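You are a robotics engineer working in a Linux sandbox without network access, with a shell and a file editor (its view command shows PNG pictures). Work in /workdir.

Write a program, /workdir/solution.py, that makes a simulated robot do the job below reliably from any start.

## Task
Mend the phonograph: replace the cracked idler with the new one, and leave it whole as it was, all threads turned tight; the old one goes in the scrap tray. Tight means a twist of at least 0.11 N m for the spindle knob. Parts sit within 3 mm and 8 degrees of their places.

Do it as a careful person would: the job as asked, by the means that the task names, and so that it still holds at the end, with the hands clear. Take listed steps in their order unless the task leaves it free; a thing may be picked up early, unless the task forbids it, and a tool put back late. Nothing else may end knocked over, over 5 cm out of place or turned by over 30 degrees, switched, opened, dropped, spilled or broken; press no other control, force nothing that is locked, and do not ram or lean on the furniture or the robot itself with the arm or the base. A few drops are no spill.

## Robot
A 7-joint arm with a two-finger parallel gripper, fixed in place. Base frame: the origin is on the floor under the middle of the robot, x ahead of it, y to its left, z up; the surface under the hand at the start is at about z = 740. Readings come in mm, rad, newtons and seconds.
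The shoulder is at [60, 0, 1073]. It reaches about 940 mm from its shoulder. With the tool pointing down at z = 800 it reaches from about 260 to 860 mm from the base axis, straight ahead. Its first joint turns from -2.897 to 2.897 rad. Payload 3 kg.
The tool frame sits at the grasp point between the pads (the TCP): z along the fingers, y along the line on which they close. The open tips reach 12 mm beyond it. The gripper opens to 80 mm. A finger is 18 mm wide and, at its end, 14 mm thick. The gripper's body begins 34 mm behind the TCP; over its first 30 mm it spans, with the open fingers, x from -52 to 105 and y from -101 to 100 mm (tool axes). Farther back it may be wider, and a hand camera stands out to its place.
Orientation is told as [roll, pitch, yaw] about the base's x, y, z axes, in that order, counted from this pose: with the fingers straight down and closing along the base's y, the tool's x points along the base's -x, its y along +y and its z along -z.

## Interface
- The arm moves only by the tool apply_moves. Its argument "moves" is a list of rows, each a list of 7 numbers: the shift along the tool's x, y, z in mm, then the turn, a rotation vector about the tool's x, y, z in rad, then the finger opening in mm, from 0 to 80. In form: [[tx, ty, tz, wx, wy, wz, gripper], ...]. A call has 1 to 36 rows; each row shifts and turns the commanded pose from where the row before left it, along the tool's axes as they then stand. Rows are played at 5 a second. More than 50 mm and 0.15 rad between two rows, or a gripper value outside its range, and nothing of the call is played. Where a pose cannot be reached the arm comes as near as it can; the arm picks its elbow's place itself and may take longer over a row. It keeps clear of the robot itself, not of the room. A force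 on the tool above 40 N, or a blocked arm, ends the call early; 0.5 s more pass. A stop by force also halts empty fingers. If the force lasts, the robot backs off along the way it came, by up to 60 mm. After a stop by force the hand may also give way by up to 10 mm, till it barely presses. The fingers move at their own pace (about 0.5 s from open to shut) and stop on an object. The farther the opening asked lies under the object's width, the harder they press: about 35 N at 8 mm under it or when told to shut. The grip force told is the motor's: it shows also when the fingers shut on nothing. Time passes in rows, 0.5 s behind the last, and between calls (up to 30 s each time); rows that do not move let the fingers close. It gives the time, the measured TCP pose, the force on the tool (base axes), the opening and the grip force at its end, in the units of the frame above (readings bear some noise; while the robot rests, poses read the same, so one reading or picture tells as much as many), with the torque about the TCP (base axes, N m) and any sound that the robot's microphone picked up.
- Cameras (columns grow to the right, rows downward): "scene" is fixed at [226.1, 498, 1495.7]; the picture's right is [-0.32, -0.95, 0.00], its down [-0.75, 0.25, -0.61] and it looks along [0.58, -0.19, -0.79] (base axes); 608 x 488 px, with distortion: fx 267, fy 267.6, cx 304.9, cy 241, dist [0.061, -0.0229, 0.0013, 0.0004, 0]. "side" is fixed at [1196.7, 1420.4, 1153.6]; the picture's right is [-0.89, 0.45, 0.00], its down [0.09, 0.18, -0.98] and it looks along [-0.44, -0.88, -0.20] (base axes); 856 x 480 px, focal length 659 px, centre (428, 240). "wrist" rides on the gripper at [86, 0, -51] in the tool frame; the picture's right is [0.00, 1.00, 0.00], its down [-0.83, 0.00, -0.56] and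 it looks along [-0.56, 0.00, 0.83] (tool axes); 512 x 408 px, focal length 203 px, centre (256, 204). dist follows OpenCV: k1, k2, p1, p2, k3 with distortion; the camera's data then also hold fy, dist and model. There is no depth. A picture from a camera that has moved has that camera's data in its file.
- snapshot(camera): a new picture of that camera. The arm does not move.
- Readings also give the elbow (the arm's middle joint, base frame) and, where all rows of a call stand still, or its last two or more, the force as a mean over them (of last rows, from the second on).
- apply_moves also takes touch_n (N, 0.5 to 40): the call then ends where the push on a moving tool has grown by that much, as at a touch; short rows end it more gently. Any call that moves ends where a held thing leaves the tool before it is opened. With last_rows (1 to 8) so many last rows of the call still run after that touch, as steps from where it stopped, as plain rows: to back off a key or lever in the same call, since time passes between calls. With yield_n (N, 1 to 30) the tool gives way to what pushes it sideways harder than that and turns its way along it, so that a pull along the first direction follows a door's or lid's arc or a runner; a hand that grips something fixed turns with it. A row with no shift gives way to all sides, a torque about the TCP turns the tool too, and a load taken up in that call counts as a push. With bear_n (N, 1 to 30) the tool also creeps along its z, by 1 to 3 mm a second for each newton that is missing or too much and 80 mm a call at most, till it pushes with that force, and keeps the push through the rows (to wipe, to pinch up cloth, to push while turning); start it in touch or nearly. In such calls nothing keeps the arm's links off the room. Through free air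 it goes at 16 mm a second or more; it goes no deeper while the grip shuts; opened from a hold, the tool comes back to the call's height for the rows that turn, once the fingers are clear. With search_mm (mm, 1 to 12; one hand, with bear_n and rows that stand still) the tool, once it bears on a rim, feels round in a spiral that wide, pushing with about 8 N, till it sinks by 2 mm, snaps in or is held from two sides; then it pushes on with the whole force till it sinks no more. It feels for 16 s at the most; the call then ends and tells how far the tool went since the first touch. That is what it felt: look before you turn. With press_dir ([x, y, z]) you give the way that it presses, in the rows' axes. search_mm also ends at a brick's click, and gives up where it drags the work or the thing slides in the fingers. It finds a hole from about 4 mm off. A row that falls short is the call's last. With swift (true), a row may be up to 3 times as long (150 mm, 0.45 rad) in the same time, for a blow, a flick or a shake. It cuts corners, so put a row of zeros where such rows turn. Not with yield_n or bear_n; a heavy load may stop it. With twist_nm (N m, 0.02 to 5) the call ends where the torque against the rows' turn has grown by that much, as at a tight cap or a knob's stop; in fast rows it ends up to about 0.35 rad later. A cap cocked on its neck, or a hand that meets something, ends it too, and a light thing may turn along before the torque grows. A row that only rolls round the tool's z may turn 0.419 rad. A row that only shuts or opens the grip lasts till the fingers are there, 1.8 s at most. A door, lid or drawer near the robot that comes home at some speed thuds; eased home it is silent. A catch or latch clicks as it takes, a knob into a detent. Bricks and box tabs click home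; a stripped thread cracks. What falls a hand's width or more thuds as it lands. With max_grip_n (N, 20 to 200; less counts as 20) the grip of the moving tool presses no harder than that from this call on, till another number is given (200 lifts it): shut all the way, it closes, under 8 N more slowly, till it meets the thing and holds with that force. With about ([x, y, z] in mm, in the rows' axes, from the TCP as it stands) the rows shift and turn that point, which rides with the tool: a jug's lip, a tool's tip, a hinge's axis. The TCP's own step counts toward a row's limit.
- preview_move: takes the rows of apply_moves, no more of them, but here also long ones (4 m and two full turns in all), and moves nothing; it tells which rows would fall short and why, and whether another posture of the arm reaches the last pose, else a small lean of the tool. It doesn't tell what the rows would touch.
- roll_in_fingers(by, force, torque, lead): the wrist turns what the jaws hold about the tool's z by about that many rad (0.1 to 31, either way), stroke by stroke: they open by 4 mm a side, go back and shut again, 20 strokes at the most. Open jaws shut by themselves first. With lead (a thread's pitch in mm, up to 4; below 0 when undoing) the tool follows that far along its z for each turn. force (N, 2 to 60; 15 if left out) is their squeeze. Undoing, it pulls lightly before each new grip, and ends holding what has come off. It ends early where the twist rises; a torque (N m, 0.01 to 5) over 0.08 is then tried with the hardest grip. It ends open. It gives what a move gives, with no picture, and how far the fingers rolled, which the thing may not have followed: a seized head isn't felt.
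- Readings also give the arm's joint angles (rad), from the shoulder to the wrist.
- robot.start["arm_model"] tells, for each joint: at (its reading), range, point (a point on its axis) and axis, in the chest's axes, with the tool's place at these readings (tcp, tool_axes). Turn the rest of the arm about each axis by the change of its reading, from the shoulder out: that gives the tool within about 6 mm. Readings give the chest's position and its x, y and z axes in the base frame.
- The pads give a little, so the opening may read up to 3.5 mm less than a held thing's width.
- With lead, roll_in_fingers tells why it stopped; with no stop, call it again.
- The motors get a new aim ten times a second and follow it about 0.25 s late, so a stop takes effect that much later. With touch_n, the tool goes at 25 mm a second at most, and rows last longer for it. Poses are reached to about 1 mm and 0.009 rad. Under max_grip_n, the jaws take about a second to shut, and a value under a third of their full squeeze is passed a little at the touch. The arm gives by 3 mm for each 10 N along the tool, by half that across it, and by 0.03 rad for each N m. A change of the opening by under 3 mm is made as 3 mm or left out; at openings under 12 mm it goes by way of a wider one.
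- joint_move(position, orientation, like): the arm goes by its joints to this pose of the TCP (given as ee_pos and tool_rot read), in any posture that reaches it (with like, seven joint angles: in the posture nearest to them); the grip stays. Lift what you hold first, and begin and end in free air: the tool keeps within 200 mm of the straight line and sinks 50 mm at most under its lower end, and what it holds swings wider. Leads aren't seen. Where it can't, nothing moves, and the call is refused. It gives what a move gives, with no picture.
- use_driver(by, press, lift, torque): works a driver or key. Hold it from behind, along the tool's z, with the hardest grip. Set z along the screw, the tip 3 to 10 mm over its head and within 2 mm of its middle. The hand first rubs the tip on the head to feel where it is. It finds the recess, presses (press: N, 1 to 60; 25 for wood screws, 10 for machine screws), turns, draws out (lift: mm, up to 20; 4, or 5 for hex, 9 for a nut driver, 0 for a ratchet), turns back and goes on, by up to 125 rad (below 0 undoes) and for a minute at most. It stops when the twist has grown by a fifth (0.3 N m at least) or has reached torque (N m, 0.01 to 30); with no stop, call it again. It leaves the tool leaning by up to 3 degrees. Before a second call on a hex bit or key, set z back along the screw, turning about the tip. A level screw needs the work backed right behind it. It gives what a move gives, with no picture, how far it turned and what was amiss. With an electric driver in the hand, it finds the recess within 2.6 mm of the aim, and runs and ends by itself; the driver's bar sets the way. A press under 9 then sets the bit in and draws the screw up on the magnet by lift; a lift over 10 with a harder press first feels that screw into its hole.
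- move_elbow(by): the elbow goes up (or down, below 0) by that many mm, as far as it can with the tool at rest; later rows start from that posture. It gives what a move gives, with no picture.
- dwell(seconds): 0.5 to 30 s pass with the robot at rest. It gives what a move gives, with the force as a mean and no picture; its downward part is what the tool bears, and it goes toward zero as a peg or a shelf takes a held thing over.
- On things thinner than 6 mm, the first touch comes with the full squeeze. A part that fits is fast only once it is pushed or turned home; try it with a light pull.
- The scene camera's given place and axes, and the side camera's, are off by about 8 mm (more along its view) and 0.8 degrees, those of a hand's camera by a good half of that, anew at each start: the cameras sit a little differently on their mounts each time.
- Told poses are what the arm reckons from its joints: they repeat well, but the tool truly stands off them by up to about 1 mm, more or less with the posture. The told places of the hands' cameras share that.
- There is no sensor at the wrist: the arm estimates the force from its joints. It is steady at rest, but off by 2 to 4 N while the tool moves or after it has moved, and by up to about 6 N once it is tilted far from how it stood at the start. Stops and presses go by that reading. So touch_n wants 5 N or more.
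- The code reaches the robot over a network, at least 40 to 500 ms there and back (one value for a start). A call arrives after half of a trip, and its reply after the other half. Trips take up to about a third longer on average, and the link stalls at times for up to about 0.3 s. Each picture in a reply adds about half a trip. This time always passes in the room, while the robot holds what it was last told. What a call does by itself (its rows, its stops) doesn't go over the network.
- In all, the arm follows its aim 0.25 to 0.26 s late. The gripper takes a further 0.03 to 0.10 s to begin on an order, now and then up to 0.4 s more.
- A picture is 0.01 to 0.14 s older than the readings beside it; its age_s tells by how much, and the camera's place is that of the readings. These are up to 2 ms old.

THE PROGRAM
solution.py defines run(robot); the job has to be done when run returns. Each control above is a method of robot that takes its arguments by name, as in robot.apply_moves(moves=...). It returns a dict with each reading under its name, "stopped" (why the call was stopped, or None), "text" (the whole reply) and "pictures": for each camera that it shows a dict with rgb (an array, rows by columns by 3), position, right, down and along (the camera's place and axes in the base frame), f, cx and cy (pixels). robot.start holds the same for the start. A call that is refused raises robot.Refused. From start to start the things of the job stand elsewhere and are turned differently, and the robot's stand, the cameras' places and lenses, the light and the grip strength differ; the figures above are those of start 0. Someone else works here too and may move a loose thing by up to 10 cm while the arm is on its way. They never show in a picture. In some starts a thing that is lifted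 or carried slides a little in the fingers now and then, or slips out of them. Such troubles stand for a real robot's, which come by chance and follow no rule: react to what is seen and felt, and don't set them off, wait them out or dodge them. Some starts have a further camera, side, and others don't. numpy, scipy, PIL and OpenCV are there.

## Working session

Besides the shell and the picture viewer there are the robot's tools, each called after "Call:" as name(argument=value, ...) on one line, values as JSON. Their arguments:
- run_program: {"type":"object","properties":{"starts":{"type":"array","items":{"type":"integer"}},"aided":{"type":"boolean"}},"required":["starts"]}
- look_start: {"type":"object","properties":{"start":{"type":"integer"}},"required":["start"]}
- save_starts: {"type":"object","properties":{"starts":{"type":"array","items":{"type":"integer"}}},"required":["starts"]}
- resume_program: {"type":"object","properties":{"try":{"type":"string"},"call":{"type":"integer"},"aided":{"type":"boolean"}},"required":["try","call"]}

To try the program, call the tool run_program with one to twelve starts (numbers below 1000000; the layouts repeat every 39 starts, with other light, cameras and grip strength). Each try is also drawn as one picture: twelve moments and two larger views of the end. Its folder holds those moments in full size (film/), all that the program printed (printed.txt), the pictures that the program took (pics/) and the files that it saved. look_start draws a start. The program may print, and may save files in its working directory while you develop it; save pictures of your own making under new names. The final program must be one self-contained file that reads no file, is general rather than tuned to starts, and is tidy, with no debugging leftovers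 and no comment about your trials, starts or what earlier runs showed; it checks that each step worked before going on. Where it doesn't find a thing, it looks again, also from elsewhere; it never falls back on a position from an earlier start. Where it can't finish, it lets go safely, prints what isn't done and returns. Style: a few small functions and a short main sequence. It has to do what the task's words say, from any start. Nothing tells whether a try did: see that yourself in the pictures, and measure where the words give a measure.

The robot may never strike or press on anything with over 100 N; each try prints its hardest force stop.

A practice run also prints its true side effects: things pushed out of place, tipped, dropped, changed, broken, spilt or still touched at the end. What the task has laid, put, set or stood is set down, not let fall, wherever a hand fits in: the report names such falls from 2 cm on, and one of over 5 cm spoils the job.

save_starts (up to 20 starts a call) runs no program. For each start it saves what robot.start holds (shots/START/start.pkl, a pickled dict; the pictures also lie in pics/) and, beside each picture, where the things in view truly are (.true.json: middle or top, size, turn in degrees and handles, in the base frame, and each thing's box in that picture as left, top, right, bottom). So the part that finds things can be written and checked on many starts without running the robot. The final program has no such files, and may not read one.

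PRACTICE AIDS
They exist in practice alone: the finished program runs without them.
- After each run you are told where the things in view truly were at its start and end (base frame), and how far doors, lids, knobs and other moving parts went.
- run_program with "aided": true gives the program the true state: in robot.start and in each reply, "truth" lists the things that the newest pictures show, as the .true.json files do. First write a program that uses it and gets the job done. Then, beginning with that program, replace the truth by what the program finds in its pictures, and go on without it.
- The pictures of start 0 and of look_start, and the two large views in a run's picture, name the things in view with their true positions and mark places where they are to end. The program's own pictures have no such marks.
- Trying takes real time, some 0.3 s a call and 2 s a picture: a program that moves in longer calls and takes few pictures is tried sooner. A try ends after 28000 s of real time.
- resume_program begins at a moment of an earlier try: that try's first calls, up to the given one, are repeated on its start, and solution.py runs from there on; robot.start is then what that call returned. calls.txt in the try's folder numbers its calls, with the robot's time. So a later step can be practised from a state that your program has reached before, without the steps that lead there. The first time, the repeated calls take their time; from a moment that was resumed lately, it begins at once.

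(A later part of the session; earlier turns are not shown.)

```bash
cd /workdir && cat src/f_job.py
```

```text
# ---------------------------------------------------------------- looking and handling

class Hands:
    """Finds, takes and puts down parts."""

    def __init__(self, robot):
        self.arm = Arm(robot)
        self.mount = np.zeros(6)
        self.bench = None
        self.bad_yaws = []
        self.lean = 0.0                     # with which the held part was taken
        self.mishap = self.arm.position     # where something last went wrong

    def look(self):
        arm = self.arm
        picture = arm.robot.snapshot(camera="wrist")["pictures"]["wrist"]
        return View(picture, arm.position, tool_axes(arm.measured_angles()), arm.width, self.mount)

    def lookouts(self, first):
        """Views from above a place, and then from all over the board."""
        bench = self.bench
        places = [first] + sorted((bench.board.middle + [0, y, 0] for y in (-260, 0, 260)), key=lambda p: apart(p, first))
        for place in map(bench.perch, places):
            for turn in (0.0, np.pi):
                self.travel(place, bearing(place) + turn)
                yield self.look()

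    def seek(self, part, first):
        self.bench.places.pop(part, None)
        if not any(self.bench.spot(part, view, 230) for view in self.lookouts(first)):
            raise Trouble(f"the {part.name} is not to be seen")

    def seek_tray(self, first):
        if not any(self.bench.spot_tray(view) for view in self.lookouts(first)):
            raise Trouble("the scrap tray is not to be seen")

    def inspect(self, part):
        """Look at the part that should be under the hand, and seek it if it is not."""
        view = self.look()
        if self.bench.mounted(part):
            self.bench.spot_case(view)
        if not self.bench.spot(part, view, 120):
            self.seek(part, self.bench.places[part])

    def pass_over(self, goal, yaw, lean=0.0, opening=None):
        """Go over everything to above a goal."""
        arm = self.arm
        height = max(goal[2], self.bench.passing_height(arm.aim, goal, arm.held, max(lean, arm.lean)))
        arm.rise(height, step=10 if arm.held else None)
        turned = abs(yaw - arm.angles[2]) > 1.0
        arm.move(at_height(goal, height), yaw, lean, opening)
        if turned:
            arm.raise_elbow()

    def travel(self, goal, yaw, lean=0.0, opening=None):
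        self.pass_over(goal, yaw, lean, opening)
        if self.lower(goal) > 3:
            self.bad_yaws.append(yaw)
            raise Trouble("something is in the hand's way")

    def lower(self, goal, beyond=0.0, step=5.0):
        """Down to a goal or a little beyond, by feel where anything is near. Returns how far above it that ends."""
        arm, z = self.arm, goal[2] - beyond
        free = max(z, self.bench.passing_height(goal, goal, arm.held, arm.lean))
        if arm.aim[2] > free + 5:
            arm.move(at_height(goal, free))
        if arm.aim[2] > z + 0.5:
            arm.follow(0.6)
            if arm.feel(z, step=step, over=goal) and arm.aim[2] > goal[2] + 3:
                arm.feel(z, step=step)      # the force reading is rough: an early touch is tried twice
        return arm.position[2] - goal[2]

    def touch_top(self, top):
        """The height of a thing's top, felt with the shut fingers."""
        self.arm.move(top + (TIPS + 10) * UP, opening=0)
        if not self.arm.feel(top[2] + TIPS - 15, step=2.5):
            raise Trouble("nothing was felt where the knob should be")
        height = self.arm.position[2] - TIPS
        self.arm.rise(height + TIPS + 10)
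        return height

    def approach(self, part):
        """Come over a part, ready to take it, and look again, since it may have been moved. Returns the TCP for it."""
        arm, bench = self.arm, self.bench
        if part not in bench.places:
            self.seek(part, self.mishap)
        for _ in range(5):
            place = bench.places[part]
            tcp, yaw, self.lean = bench.hand_pose(part, place, LEANS, self.bad_yaws, for_seat=part is not KNOB)
            self.travel(tcp + 30 * UP, yaw, self.lean, part.width + SPARE)
            self.inspect(part)
            if np.linalg.norm(bench.places[part] - place) < 5 and apart(arm.aim, tcp) < 5:
                return tcp + bench.places[part] - place
        raise Trouble(f"the {part.name} keeps moving")

    def grip(self, part, tcp):
        arm = self.arm
        self.lower(tcp + 12 * UP)
        if self.lower(tcp) > 2.5:
            self.bad_yaws.append(arm.angles[2])
            raise Trouble(f"the fingers did not get round the {part.name}")
        arm.grip(0)
        if abs(arm.width - part.width) > 3:
            raise Trouble(f"the fingers did not close on the {part.name}")

    def lift(self, part):
        """Lift the gripped part clear of what it was on."""
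        arm = self.arm
        clear = arm.aim[2] + 10 + (part.shaft if self.bench.mounted(part) else 0)
        if not arm.pull(16):
            raise Trouble(f"the {part.name} does not come off")
        del self.bench.places[part]
        arm.held = part
        arm.rise(clear, step=6)

    def release(self, place):
        part, self.arm.held = self.arm.held, None
        self.bench.places[part] = place
        self.arm.grip(part.width + SPARE)

    def set_down(self, place, leans):
        """Stand the held part on a flat place and let go."""
        arm = self.arm
        tcp, yaw, lean = self.bench.hand_pose(arm.held, place, leans, self.bad_yaws)
        self.pass_over(tcp, yaw, lean)
        if not -6 < self.lower(tcp, beyond=9) < 12:
            self.bad_yaws.append(yaw)
            self.bench.clutter = np.append(self.bench.clutter, [place], axis=0)
            raise Trouble(f"the {arm.held.name} did not come to stand")
        self.release(place)

    def park(self, part):
        self.set_down(self.bench.free_spot(part), [self.lean])

    def slip_on(self, part):
        """Bring the held part over its shaft and let it down as far as it goes lightly."""
        arm, bench = self.arm, self.bench
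        tcp, yaw, lean = bench.hand_pose(part, bench.seats[part], [self.lean], self.bad_yaws)
        self.travel(tcp + (part.shaft + 6) * UP, yaw, lean)
        height, most = self.lower(tcp, beyond=6, step=3), part.slack
        if height > most:
            arm.search()
            height, most = self.lower(at_height(arm.aim, tcp[2]), beyond=6, step=3), min(most + 4, height - 2.5)
        if not -3 < height <= most:
            raise Trouble(f"the {part.name} does not go on its shaft")

    def confirm(self, part):
        """Back off and see that a part is on its shaft."""
        self.arm.rise(self.arm.aim[2] + 35)
        self.inspect(part)
        if not self.bench.mounted(part):
            raise Trouble(f"the {part.name} is not in its place")

    def let_go(self):
        """Put down whatever is held and get the hand clear."""
        arm = self.arm
        for _ in range(3):
            with suppress(Trouble):
                if arm.held:
                    self.park(arm.held)
        arm.held = None
        with suppress(Trouble):
            if arm.opening < arm.width - 1:
                arm.grip(min(80.0, arm.width + SPARE))
            perch = self.bench.perch(arm.aim) if self.bench else at_height(arm.aim, LOOKOUT_HEIGHT)
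            arm.rise(perch[2])
            arm.move(perch, arm.angles[2])


# ---------------------------------------------------------------- the steps

def find_platter(hands):
    """A view of the whole table, and the rough place of the platter in it."""
    arm = hands.arm
    arm.rise(LOOKOUT_HEIGHT)
    for x, y in LOOKOUTS:
        if arm.feel(LOOKOUT_HEIGHT, force=15, step=40, over=(x, y)):
            arm.follow()
            continue
        arm.move(arm.aim, 0.0, opening=80)
        view = hands.look()
        place = view.search(PLATTER, grid([x + 30, y, TABLE_TOP - TABLE + PLATTER.seat[2]], 320, 4))
        if place is not None:
            return view, place
    raise Trouble("the phonograph is not to be seen")


def survey(hands):
    """Find the phonograph, true the camera on its platter, and find the tray and the new idler."""
    arm = hands.arm
    overview, platter = find_platter(hands)
    arm.move(platter + 180 * UP, bearing(platter) + 1.5)
    views = [overview, hands.look()]
    arm.move(platter + 95 * UP)
    for turn in (3.1, 1.4, -0.3, -1.9):
        arm.roll(bearing(platter) + turn - arm.angles[2])
        views.append(hands.look())
    platter = calibrate(views, platter)[1]
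    knob_top = platter + (KNOB.seat[2] + KNOB.height - PLATTER.seat[2]) * UP
    platter[2] += hands.touch_top(knob_top) - knob_top[2]
    hands.mount, platter = calibrate(views, platter)
    bench = hands.bench = Bench(overview, platter)
    beside = bench.case.middle + [0, 230, 0]
    if not bench.spot_tray(overview):
        hands.seek_tray(beside)
    if not bench.spot(NEW_IDLER, overview, 400):
        hands.seek(NEW_IDLER, beside)


def turn_knob(hands, z, way, opening=0.0, **options):
    """One stroke of the wrist from grip height z, following the thread; way 1 undoes, -1 does up."""
    arm, axis = hands.arm, hands.bench.seats[KNOB]
    start, end = (bearing(axis) + np.array(YAW_SPAN))[::way]
    arm.grip(KNOB.width + SPARE)
    arm.follow(0.3)
    arm.roll(start - arm.angles[2])
    if hands.lower(at_height(axis, z)) > 2.5:
        raise Trouble("the fingers did not get round the knob")
    arm.follow(0.3)
    arm.move(at_height(axis, z), start)
    arm.grip(opening)
    arm.roll(end - start, rise=way * STROKE_RISE, **options)


def unscrew(hands):
    """Turn the knob until a light pull lifts it."""
    arm, seat = hands.arm, hands.bench.seats[KNOB]
    low, top = seat[2] + KNOB.hold + TIPS, seat + KNOB.height * UP
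    hands.lean = 0.0
    hands.pass_over(top + (TIPS + 20) * UP, bearing(seat) + YAW_SPAN[0])
    undone = max(0.0, hands.touch_top(top + THREAD * UP) - top[2])
    for z in low + np.arange(undone, THREAD + 4, STROKE_RISE):
        turn_knob(hands, z, 1)
        if z > low + THREAD - 1.5 * STROKE_RISE and not arm.feel(z + 7, step=1.5):
            return
    raise Trouble("the knob does not come off its thread")


def take(hands, part):
    tcp = hands.approach(part)
    if part is KNOB and hands.bench.mounted(KNOB):
        unscrew(hands)
    else:
        hands.grip(part, tcp)
    hands.lift(part)


def put_aside(hands, part):
    take(hands, part)
    hands.park(part)


def scrap(hands, part):
    arm, bench = hands.arm, hands.bench
    take(hands, part)
    hands.pass_over(*bench.hand_pose(part, bench.tray_floor, LEANS, hands.bad_yaws))
    if not bench.spot_tray(hands.look()):
        hands.seek_tray(bench.tray.middle)
    hands.set_down(bench.tray_floor, LEANS)
    arm.rise(arm.aim[2] + 70)
    bench.spot_tray(hands.look())
    hands.inspect(part)
    if bench.tray.depth(bench.places[part]) < 15:
        raise Trouble(f"the {part.name} is not in the tray")


def put_on(hands, part):
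    take(hands, part)
    hands.slip_on(part)
    hands.release(hands.bench.seats[part])
    hands.confirm(part)


def press_on(hands, part):
    """Put the cap on its post and press until it snaps home; if need be, once more with the shut fingers."""
    arm, bench = hands.arm, hands.bench
    if bench.mounted(part):
        hands.approach(part)
    if not bench.mounted(part):
        take(hands, part)
        hands.slip_on(part)
        snapped = arm.press(18) or arm.press(27)
        hands.release(bench.seats[part])
        hands.confirm(part)
        if snapped:
            return
    top = bench.seats[part] + part.height * UP
    hands.touch_top(top)
    arm.feel(top[2], step=2.5)
    snapped = arm.press(33)
    arm.rise(top[2] + TIPS + 15)
    if not snapped and hands.touch_top(top) > top[2] + 1.2:
        raise Trouble("the cap does not snap home")


def screw_on(hands, part):
    """Start the knob on its thread, run it down with a light grip, and turn it tight."""
    arm, bench = hands.arm, hands.bench
    low = bench.seats[part][2] + part.hold + TIPS
    take(hands, part)
    if hands.lean:
        raise Trouble("the knob has to be taken with the hand upright")
    hands.slip_on(part)
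    arm.roll(bearing(arm.aim) + YAW_SPAN[0] - arm.angles[2], bear_n=5)
    hands.release(bench.seats[part])
    hands.confirm(part)
    turn_knob(hands, low + THREAD, -1, bear_n=5)
    for z in np.arange(low + THREAD - STROKE_RISE, low + STROKE_RISE / 2, -STROKE_RISE):
        turn_knob(hands, z, -1, opening=part.width - 2)
    arm.grip(part.width + SPARE)
    arm.roll(2.7)
    arm.move(at_height(bench.seats[part], low), arm.angles[2])
    tight = any(arm.tighten(6.0, TIGHT, PITCH) for _ in range(4))
    arm.rise(low + 25)
    top = bench.seats[part] + part.height * UP
    if abs(hands.touch_top(top) - top[2]) > 1.5 or not tight:
        raise Trouble("the knob is not screwed down tight")


def persist(hands, step, *parts):
    """Do a step; where it goes wrong, get clear and begin it anew."""
    hands.bad_yaws.clear()
    for attempt in range(1, TRIES + 1):
        try:
            if attempt > 1 and hands.bench:
                hands.bench.spot_case(next(hands.lookouts(hands.bench.origin)))
            return step(hands, *parts)
        except (Trouble, hands.arm.robot.Refused) as trouble:
            print(f"{trouble}; " + ("trying again" if attempt < TRIES else "giving up"))
            hands.mishap = hands.arm.position
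            hands.let_go()
    raise Trouble


def run(robot):
    hands = Hands(robot)
    steps = [("find the phonograph, the tray and the new idler", survey),
             ("unscrew the knob", put_aside, KNOB),
             ("lift off the platter", put_aside, PLATTER),
             ("pull off the cap", put_aside, CAP),
             ("put the cracked idler in the scrap tray", scrap, OLD_IDLER),
             ("fit the new idler", put_on, NEW_IDLER),
             ("press the cap home", press_on, CAP),
             ("put the platter back", put_on, PLATTER),
             ("screw the knob on tight", screw_on, KNOB)]
    for index, (_, *step) in enumerate(steps):
        try:
            persist(hands, *step)
        except Trouble:
            print("Not done: " + "; ".join(name for name, *_ in steps[index:]) + ".")
            return
    hands.let_go()
    print("The phonograph is mended.")
```

```bash
cd /workdir && cat src/c_parts.py src/d_view.py src/e_bench.py
```

```text
# ---------------------------------------------------------------- the parts

@dataclass(frozen=True)
class Rim:
    """A round edge of a part, across which a colour cue changes by about `contrast` (inside minus outside)."""
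    radius: float
    low: float
    high: float
    cue: str
    contrast: float
    margin: float = 3.0
    either_way: bool = False


@dataclass(frozen=True)
class Part:
    name: str
    rims: tuple             # the first one is used for measuring
    tops: tuple             # radius and height of its steps, the widest first
    width: float = 0.0      # what the grip reads on it
    hold: float = 0.0       # finger tips above its underside
    seat: tuple = (0, 0, 0)  # its place in the phonograph
    shaft: float = 0.0      # how far its shaft stands out above the seat
    slack: float = 0.0      # up to this height above the seat it has found the shaft

    @property
    def radius(self):
        return self.tops[0][0]

    @property
    def height(self):
        return self.tops[-1][1]


# Places in the phonograph count from where the spindle meets the deck; y runs toward the tone arm.
KNOB = Part("spindle knob", (Rim(13.2, 16, 16, "light", 0.25),), ((14, 16),), 27.0, 4.5, (0, 0, 47.4), 9.6, 7.9)
PLATTER = Part("platter", (Rim(83.5, 30.5, 30.5, "light", -0.4, 6), Rim(19, 43, 43, "light", 0.5, 7)),
               ((87.5, 30.5), (60, 30.5), (19, 43)), 37.6, 33.0, (0, 0, 4), 53, 6)
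CAP = Part("idler cap", (Rim(6.6, 0, 10, "red", 0.3),), ((7.5, 10),), 14.0, 1.0, (42, 42, 13.7), 6.7, 4.8)
OLD_IDLER = Part("cracked idler", (Rim(14.8, 9, 9, "light", -0.25), Rim(22, 0, 9, "red", 0.1, either_way=True)),
                 ((22, 9),), 42.3, 1.5, (42, 42, 4), 16.2, 6)
NEW_IDLER = replace(OLD_IDLER, name="new idler", rims=(Rim(14.9, 9, 9, "light", 0.6), Rim(22, 0, 9, "light", -0.3)))
PARTS = (KNOB, PLATTER, CAP, OLD_IDLER, NEW_IDLER)
BEARING = Part("spindle's bearing", (Rim(11.2, 0, 4, "warm", 0.5), Rim(11.2, 0, 4, "light", -0.2)), ((11, 4),))

CASE_MIDDLE, CASE_HALF, CASE_BORDER = np.array([5.0, 40.0, 0.0]), np.array([110.0, 145.0]), 8.0
FITTINGS = np.concatenate([circle(4, 57, 8), circle(3, 20, 8) + [42, 42, 0], circle(3, 12, 8) + [17, 52, 0],
                           circle(10, 46, 16) + [-62, 141, 0],
                           line([(-92, 136, 42), (60, 130, 42), (92, 110, 42), (98, 130, 42), (45, 146, 42),
                                 (-92, 146, 42)])])
BOARD, TABLE, TRAY_FLOOR, TRAY_RIM = -40.0, -49.0, -36.0, -16.0     # heights from the deck
TRAY_HALF = np.array([45.0, 55.0])
PITCH, THREAD = 1.0, 6.3                                            # the knob's thread and its length
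STROKE_RISE = PITCH * (YAW_SPAN[1] - YAW_SPAN[0]) / (2 * np.pi)
TIGHT = 0.2                                                         # N m, well over the 0.11 asked for


# ---------------------------------------------------------------- seeing

class View:
    """A picture of the hand camera. `mount` corrects the camera's told place and axes."""

    def __init__(self, picture, tcp, axes, opening, mount):
        self.picture, self.tcp, self.axes, self.opening = picture, tcp, axes, opening
        r, g, b = cv2.split(cv2.GaussianBlur(picture["rgb"].astype(np.float32), (0, 0), 0.7))
        self.cues = {"light": np.log((r + g) / 2 + 8), "red": (r - g) / (r + g + 20), "warm": (r - b) / (r + b + 20)}
        self.middle = np.array([picture["cx"], picture["cy"]]) - 0.5
        self.remount(mount)

    def remount(self, mount):
        told = Rotation.from_matrix(np.array([self.picture[k] for k in ("right", "down", "along")], float).T)
        self.eye = np.array(self.picture["position"]) + told.apply(mount[:3])
        self.frame = (told * Rotation.from_rotvec(mount[3:])).as_matrix()

    def pixels(self, points):
        local = (points - self.eye) @ self.frame
        return local[..., :2] / np.maximum(local[..., 2:], 1.0) * self.picture["f"] + self.middle

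    def on_plane(self, pixels, z):
        rays = np.insert((pixels - self.middle) / self.picture["f"], 2, 1.0, axis=-1) @ self.frame.T
        return self.eye + rays * ((z - self.eye[2]) / rays[..., 2])[..., None]

    def shows(self, points):
        """Which points lie in the picture and are not behind the hand."""
        size = np.array(self.picture["rgb"].shape[1::-1])
        seen = (abs(self.pixels(points) - size / 2) < size / 2 - 3).all(-1)
        eye, local = (self.eye - self.tcp) @ self.axes, (points - self.tcp) @ self.axes
        for face in (9, -9):
            share = (eye[0] - face) / np.maximum(eye[0] - local[..., :1], 1e-6)
            _, y, z = np.moveaxis(eye + (local - eye) * share, -1, 0)
            depth = abs(y) - self.opening / 2
            finger = (z < TIPS + 2) & (depth > -2) & (depth < np.interp(z, [-20, -3], [29, 16]))
            seen &= (share[..., 0] > 1) | ~(finger | (z < -25))
        return seen

    def read(self, cue, points):
        """The cue at these points; NaN where they are not seen."""
        values = map_coordinates(self.cues[cue], np.moveaxis(self.pixels(points), -1, 0)[::-1], order=1)
        return np.where(self.shows(points), values, np.nan)

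    def outline(self, rim, places, count):
        """Points on a rim's outline for each place, and the outward directions there."""
        outward = circle(1.0, 0.0, count)
        facing = (self.eye - places) @ outward.T > rim.radius
        return places[:, None] + rim.radius * outward + np.where(facing, rim.low, rim.high)[..., None] * UP, outward

    def match(self, rims, places):
        """How well the rims show at each place: 1 or more is a good match."""
        scores = np.full(len(places), np.inf)
        for rim in rims:
            alive = np.flatnonzero(scores > 0.2)
            for batch in np.array_split(alive, len(alive) // 8000 + 1) if len(alive) else []:
                points, outward = self.outline(rim, places[batch], 20)
                step = self.read(rim.cue, points - rim.margin * outward) - self.read(rim.cue, points + rim.margin * outward)
                step, seen = abs(step) if rim.either_way else step, np.isfinite(step).sum(1)
                weaker = np.take_along_axis(np.sort(step / rim.contrast), np.outer(seen, [1, 2]) // 5, axis=1)
                scores[batch] = np.minimum(scores[batch], np.where(seen > 12, weaker.mean(1), 0))
        return scores

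    def edge(self, rim, place, reach):
        """The pixels of the innermost clear edge within `reach` of the rim, and the rim's heights there."""
        points, outward = self.outline(rim, place[None], 90)
        across = np.linspace(-reach, reach, 41)
        lines = points[0][:, None] + outward[:, None] * across[:, None]
        slope = cv2.GaussianBlur(-np.gradient(self.read(rim.cue, lines), across, axis=1) / rim.contrast, (7, 1), 1.5)
        inner = slope[:, 1:-1]
        peaks = (inner >= slope[:, :-2]) & (inner > slope[:, 2:]) & (inner > np.maximum(0.1, 0.5 * slope.max(1))[:, None])
        found = lines[np.arange(len(lines)), peaks.argmax(1) + 1][peaks.any(1)]
        return self.pixels(found), found[:, 2] - place[2]

    def measure(self, part, place):
        """Fit the part's first rim near a place. None if it does not fit."""
        rim, radius = part.rims[0], part.rims[0].radius
        for reach in (rim.margin, 2.0):
            pixels, heights = self.edge(replace(rim, radius=radius), place, reach)
            if len(pixels) < 30:
                return None
            points = self.on_plane(pixels, place[2] + heights)
            fit = least_squares(lambda v: np.append(apart(points, v) - v[2], v[2] - rim.radius),
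                                [*place[:2], rim.radius], loss="cauchy", f_scale=0.3)
            place, radius = at_height(fit.x, place[2]), fit.x[2]
        return place if (abs(fit.fun) < 0.8).sum() > 25 and abs(radius - rim.radius) < 1.2 + 0.02 * rim.radius else None

    def search(self, part, places):
        """The one of these places at which the part shows best. None if it shows at none."""
        places = places[self.shows(places + part.rims[0].high * UP)]
        scores = self.match(part.rims, places)
        return places[scores.argmax()] if scores.max(initial=0) > 0.6 else None

    def find(self, part, places):
        place = self.search(part, places)
        return None if place is None else self.measure(part, place)


def calibrate(views, platter):
    """Fit the camera's mount and the platter's place to the mat's edge, seen from several sides."""
    rim, spread = PLATTER.rims[0], np.array([4, 4, 4, 0.01, 0.01, 0.01])
    values = np.array([0, 0, 0, 0, 0, 0, *platter[:2], rim.radius])
    near = np.concatenate([grid(platter + dz * UP, 21, 3) for dz in range(-16, 17, 4)])
    places = [near[view.match([replace(rim, margin=3.5)], near).argmax()] for view in views]

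    def misfit(values):
        for view in views:
            view.remount(values[:6])
        gaps = [apart(view.on_plane(pixels, platter[2] + heights), values[6:8]) - values[8]
                for view, (pixels, heights) in zip(views, edges)]
        return np.concatenate([*gaps, 0.5 * values[:6] / spread, 3 * (values[8:] - rim.radius)])

    for reach in (7.0, 5.0, 3.0, 2.0):
        edges = [view.edge(rim, place, reach) for view, place in zip(views, places)]
        fit = least_squares(misfit, values, loss="soft_l1", f_scale=0.3, x_scale=[*spread, 1, 1, 1])
        values, places = fit.x, [at_height(fit.x[6:], platter[2])] * len(views)
    if (abs(misfit(values)) < 0.6).sum() < 45 * len(views):
        raise Trouble("the pictures of the platter do not agree")
    return values[:6], places[0]


def find_case_yaw(view, origin, yaws):
    """The turn about the spindle at which the light deck best fits inside its darker border."""
    outlines = [Box(CASE_MIDDLE, 0.0, CASE_HALF - CASE_BORDER + grow).outline() for grow in (-4, -1.5, 1.5, 4)]

    def contrast(yaw):
        turn = Rotation.from_euler("z", yaw)
        return np.dot([1, 2, -2, -1], [np.nanmean(view.read("light", origin + turn.apply(ring))) for ring in outlines])

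    return max(yaws, key=contrast)


def find_board(view, case):
    """The board that the case stands on, and the points within it where something else shows."""
    points = grid(case.middle + BOARD * UP, 500, 5)
    colours = np.stack([view.read(cue, points) for cue in ("red", "warm", "light")], 1)
    outside = -case.depth(points)
    colours -= np.nanmedian(colours[(outside > 15) & (outside < 90)], axis=0)
    bare = ((colours > [-0.04, -0.07, -0.8]) & (colours < [0.04, 0.07, 0.4])).all(1)
    side = int(np.sqrt(len(points)))
    mask = cv2.morphologyEx((bare | (outside < 30)).reshape(side, side).astype(np.uint8), cv2.MORPH_OPEN, np.ones((5, 5)))
    labels = cv2.connectedComponents(mask)[1].ravel()
    board = Box.around(points[bare & (outside > 60) & (labels == labels[len(points) // 2])], points[0, 2])
    return board, points[~bare & (outside > 30) & (board.depth(points) > 15)]


def find_tray(view, board):
    """The rim of the red tray, if it shows whole."""
    rim = board.middle[2] - BOARD + TRAY_RIM
    blobs = cv2.findContours((view.cues["red"] > 0.35).astype(np.uint8), cv2.RETR_EXTERNAL, cv2.CHAIN_APPROX_SIMPLE)[0]
    for blob in sorted(blobs, key=cv2.contourArea, reverse=True)[:5]:
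        hulls = [view.on_plane(cv2.convexHull(blob)[:, 0], z)[:, :2].astype(np.float32) for z in (rim, board.middle[2])]
        area, shared = cv2.intersectConvexConvex(*hulls)
        tray = Box.around(shared[:, 0], rim) if area > 0 else None
        if tray and abs(np.sort(tray.half) - TRAY_HALF).max() < 7 and board.depth(tray.middle) > -150:
            return tray
    return None


# ---------------------------------------------------------------- the bench

class Bench:
    """Where things are, as far as they have been seen, and where the hand fits among them."""

    def __init__(self, view, platter):
        self.places, self.tray = {}, None
        self.note_case(view, platter - PLATTER.seat, np.arange(-np.pi, np.pi, 0.008))
        self.places = {part: self.seats[part] for part in (KNOB, PLATTER, CAP, OLD_IDLER)}
        self.board, self.clutter = find_board(view, self.case)
        self.near_edge = self.board.outline()[:, 0].min()       # tall things stand beyond this edge

    def note_case(self, view, origin, yaws):
        """Put the case round this foot of the spindle; what is mounted goes with it."""
        mounted = list(filter(self.mounted, self.places))
        yaw = find_case_yaw(view, origin, yaws)
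        turn = Rotation.from_euler("z", yaw)
        self.origin, self.case = origin, Box(origin + turn.apply(CASE_MIDDLE), yaw, CASE_HALF)
        self.fittings = np.concatenate([origin + turn.apply(FITTINGS), self.case.outline()])
        self.seats = {part: origin + turn.apply(part.seat) for part in PARTS}
        self.places.update({part: self.seats[part] for part in mounted})

    def spot_case(self, view):
        """The case is light and may slide: follow it by its platter or, with that off, by the spindle's bearing."""
        mark = PLATTER if self.mounted(PLATTER) else BEARING
        expected = self.origin + mark.seat
        for reach in (12, 130) if view.shows(expected + circle(mark.radius)).mean() > 0.7 else ():
            place = view.find(mark, grid(expected, reach, mark.rims[0].margin * 2 / 3))
            if place is not None:
                return self.note_case(view, place - mark.seat, self.case.yaw + np.arange(-1, 1, 0.005) * reach / 200)

    def spot(self, part, view, reach):
        """Note where a view shows a part: on its shaft, or lying within reach of the hand. False if it does not."""
        seat = self.seats[part]
        place = view.find(part, np.linspace(seat, seat + THREAD * UP, 4) if part is KNOB else grid(seat, 3, 1.5))
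        if place is None:
            place = view.find(part, self.resting_places(part, view.tcp, reach))
        if place is None:
            return False
        self.places[part] = place
        if self.mounted(part) and part in (OLD_IDLER, NEW_IDLER):
            self.seats.update({other: at_height(place, self.seats[other][2]) for other in (NEW_IDLER, CAP)})
        return True

    def spot_tray(self, view):
        tray = find_tray(view, self.board)
        self.tray = tray or self.tray
        return tray is not None

    @property
    def tray_floor(self):
        return self.tray.middle + (TRAY_FLOOR - TRAY_RIM) * UP

    def mounted(self, part):
        place, seat = self.places.get(part), self.seats[part]
        return place is not None and apart(place, seat) < 4 and place[2] > seat[2] - 1

    def obstacles(self, but=None):
        """Points on the tops of all things."""
        tops = [circle(*top) + place for part, place in self.places.items() if part is not but for top in part.tops]
        return np.concatenate([self.fittings, *tops] + ([self.tray.outline()] if self.tray else []))

    def resting_places(self, part, middle, reach):
        """The places round a middle where a part could lie."""
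        points = grid(middle, reach, part.rims[0].margin * 2 / 3)
        heights = np.where(self.board.depth(points) > 0, BOARD, TABLE)
        heights[self.case.depth(points) > 0] = 0.0
        if self.tray:
            heights[self.tray.depth(points) > 0] = TRAY_FLOOR
        points[:, 2] = self.case.middle[2] + heights
        if part is not PLATTER and PLATTER in self.places:
            points[apart(points, self.places[PLATTER]) < PLATTER.radius, 2] = self.places[PLATTER][2] + PLATTER.tops[0][1]
        return points[apart(points, self.seats[part]) > part.radius + 2]

    def free_spot(self, part):
        """A clear spot near a part's seat: on the deck for the small inner parts, else on the board."""
        floor = self.board if part in (KNOB, PLATTER) else self.case
        spots = grid(floor.middle, floor.half.max(), 5)
        spots = spots[(floor.depth(spots) > 40) & ((self.case.depth(spots) > 0) == (floor is self.case))]
        gaps = KDTree(np.concatenate([self.obstacles(but=part), self.clutter])[:, :2]).query(spots[:, :2])[0]
        faults = [2 * (max(part.radius + 22, 62) - gaps), part.radius + 10 - floor.depth(spots),
                  apart(spots, SHOULDER) - 750, self.near_edge + 110 - spots[:, 0]]
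        cost = apart(spots, self.seats[part]) + 5 * np.maximum(faults, 0).sum(0)
        if gaps[cost.argmin()] < part.radius + 10:
            raise Trouble(f"there is no room to put the {part.name} down")
        return spots[cost.argmin()]

    def passing_height(self, start, goal, held, lean):
        """The height at which the hand and its load pass over everything between two places."""
        obstacles = self.obstacles()
        gaps = KDTree(line([start, goal])[:, :2]).query(obstacles[:, :2])[0]
        below, wide = (held.hold + 2 * lean * held.radius, max(70, held.radius + 15)) if held else (0, 70)
        under_fingers, under_body = (obstacles[gaps < reach, 2].max(initial=self.board.middle[2]) for reach in (wide, 125))
        return max(under_fingers + TIPS + below + 40 * lean, under_body - 32 + 105 * lean) + 12

    def perch(self, place):
        """A place high above the bench, near the given one, where the upright hand is at ease."""
        x, y, _ = SHOULDER + (place - SHOULDER) * min(1.0, 760 / apart(place, SHOULDER))
        return np.array([max(x, self.near_edge + 110), y, self.case.middle[2] + 130])

    def best_yaw(self, part, place, lean, shunned=()):
        """The cost, TCP and yaw of the best way to hold a part at a place with this lean."""
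        obstacles = self.obstacles(but=part)
        distances = apart(obstacles, place)
        obstacles = obstacles[(distances > part.radius) & (distances < 160) & (obstacles[:, 2] > place[2] + 1)]
        usual = bearing(self.seats[PLATTER])
        options = []
        for yaw in np.unique(np.clip(usual + np.arange(-3, 5, 0.1), *(bearing(place) + np.array(YAW_SPAN)))):
            axes = tool_axes(attitude(yaw, lean))
            tcp = place + (part.hold + 3) * UP - axes[:, 2] * (TIPS + (9 * np.sin(lean) - 3) / np.cos(lean))
            wrist = wrist_of(tcp, axes)
            rearmost = min(wrist[0], tcp[0] + 105 * axes[0, 0], tcp[0] - 102 * abs(axes[0, 1]))
            faults = [9 - hand_clearance(tcp, axes, part.width + SPARE, obstacles),
                      0.4 * (np.linalg.norm(wrist - SHOULDER) - EASY_REACH),
                      0.2 * (self.near_edge - rearmost)]
            cost = (np.maximum(faults, 0) ** 2).sum() + 4 * (lean > 0) + 10 * lean + abs(yaw - usual)
            options.append((cost + sum(30 for other in shunned if abs(yaw - other) < 0.25), tcp, yaw))
        return min(options, key=lambda option: option[0])

    def hand_pose(self, part, place, leans, shunned, for_seat=False):
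        """The best TCP, yaw and lean for a part at a place; for_seat wants a lean that also suits its seat."""
        options = []
        for lean in leans:
            cost, tcp, yaw = self.best_yaw(part, place, lean, shunned)
            options.append((cost + (self.best_yaw(part, self.seats[part], lean)[0] if for_seat else 0), tcp, yaw, lean))
        return min(options, key=lambda option: option[0])[1:]
```

```bash
cd /workdir && cat lg.sh src/dbg.py src/inject.py && ls runs | tail -15 && ./lg.sh runs/028_start82 180 200 420
```

```text
#!/bin/bash
# lg.sh dir from to : compact log
sed -n "${2:-1},${3:-999}p" $(ls runs/$1/log.txt runs/$1/printed.txt 2>/dev/null | head -1) | sed -E "s/persist\///; s/'stops so far: [0-9]+',? ?//; s/ r \[[^,]*, ([^,]*), ([^]]*)\]/ l\1 y\2/; s/ Mz [^ ]*//; s/ q \[[^]]*\]//; s/\{'touch_n': 6.0\}//; s/stopped in row [0-9]+: //; s/, /,/g; s/\[\]//; s/ +/ /g; s/^([0-9]+) .*\/([^\/ ]*\/[^\/ ]*\/[^\/ ]*) /\1 \2 /" | cut -c1-${4:-200}
# ---- development logging (not part of the final program)
import pickle as _pk
_log=open('log.txt','w',buffering=1)
_print=print
def note(*a): _print(*a,file=_log)
def print(*a): note(*a); _print(*a)
class Logged:
    def __init__(s, robot):
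        s.r=robot; s.start=robot.start; s.Refused=robot.Refused; s.n=0; s.last=robot.start; s.truth={}
        s.note(robot.start)
    def note(s,r):
        for t in r.get('truth') or []: s.truth[t['name']]=t
    def __getattr__(s,name):
        def call(**kw):
            import sys
            r=getattr(s.r,name)(**kw); s.n+=1; s.note(r)
            f=sys._getframe(1); st=[]
            while f and f.f_code.co_name!='run' and len(st)<7: st.append(f.f_code.co_name); f=f.f_back
            tag='/'.join(x for x in st[::-1] if x not in('play',))
            if name=='snapshot':
                _pk.dump(dict(pic=r['pictures'][kw['camera']],ee=s.last['ee_pos'],rot=s.last['tool_rot'],w=s.last['grip_width'],truth=r.get('truth'),tag=tag),open('v%03d.pkl'%s.n,'wb'))
                note(s.n,tag,'snapshot'); return r
            s.last=l=r
            f=sys._getframe(1); me=f.f_locals.get('self'); err=(np.array(l['ee_pos'])-me.aim).round(1).tolist() if hasattr(me,'aim') else ''
            known=('clock','ee_pos','tool_rot','wrist_force','moment','grip_width','finger_force','joint a','elbow','joints allow','chest','mean force')
            o={k:v for k,v in kw.items() if k not in('moves','press_dir')}
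            note(s.n,tag,o or '','t',l['clock'],'p',l['ee_pos'],'e',err,'r',l['tool_rot'],'F',l.get('mean force',l['wrist_force']),'Mz',l['moment'][2],'w',l['grip_width'],l['finger_force'],'q',[round(l['joint angles'][i],2) for i in(2,6)],'el',int(l['elbow'][2]),[x.replace('the force on the tool changed by as much as was asked; the commanded pose now lies on the row\'s line, as far along as the tool got','TOUCH') for x in l['text'].split('\n') if not x.startswith(known) and name!='move_elbow'] or '')
            return r
        return call
# ---- development only: let parts go in mid carry, to exercise the recovery
class Dropper(Logged):
    def __init__(s, robot):
        super().__init__(robot); s.rng=np.random.default_rng(int(abs(robot.start['pictures']['wrist']['rgb'].astype(int).sum())%10**6)); s.count=0
    def apply_moves(s, **kw):
        import sys
        arm=sys._getframe(1).f_locals['self']; rows=kw['moves']; call=Logged.__getattr__(s,'apply_moves')
        if arm.held and len(kw)==1 and len(rows)>=3 and s.count<3 and s.rng.random()<0.012*len(rows):
            k=int(s.rng.integers(0,len(rows)-1)); s.count+=1; w=arm.held.width
            rows=[list(r) for r in rows[:k+2]]
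            for r in rows[k:]: r[6]=w+6
            r=call(moves=rows+[[0,0,0,0,0,0,w+6]]); r=dict(call(moves=[[0,0,0,0,0,0,0]]))
            t=[t for t in s.r.snapshot(camera='wrist')['truth']+s.r.snapshot(camera='scene')['truth'] if arm.held.name in t['name']]; s.n+=2
            _print('DROP',arm.held.name,r['ee_pos'],{k:v for k,v in t[0].items() if k not in('name','box','size','handles')} if t else None)
            r['stopped']='the held thing left the tool; the commanded pose is now the measured one'
            return r
        return call(**kw)
027_start77
027_start78
027_start79
027_start80
027_start81
028_start82
028_start83
028_start84
028_start85
028_start86
028_start87
028_start88
028_start89
028_start90
028_start91
```

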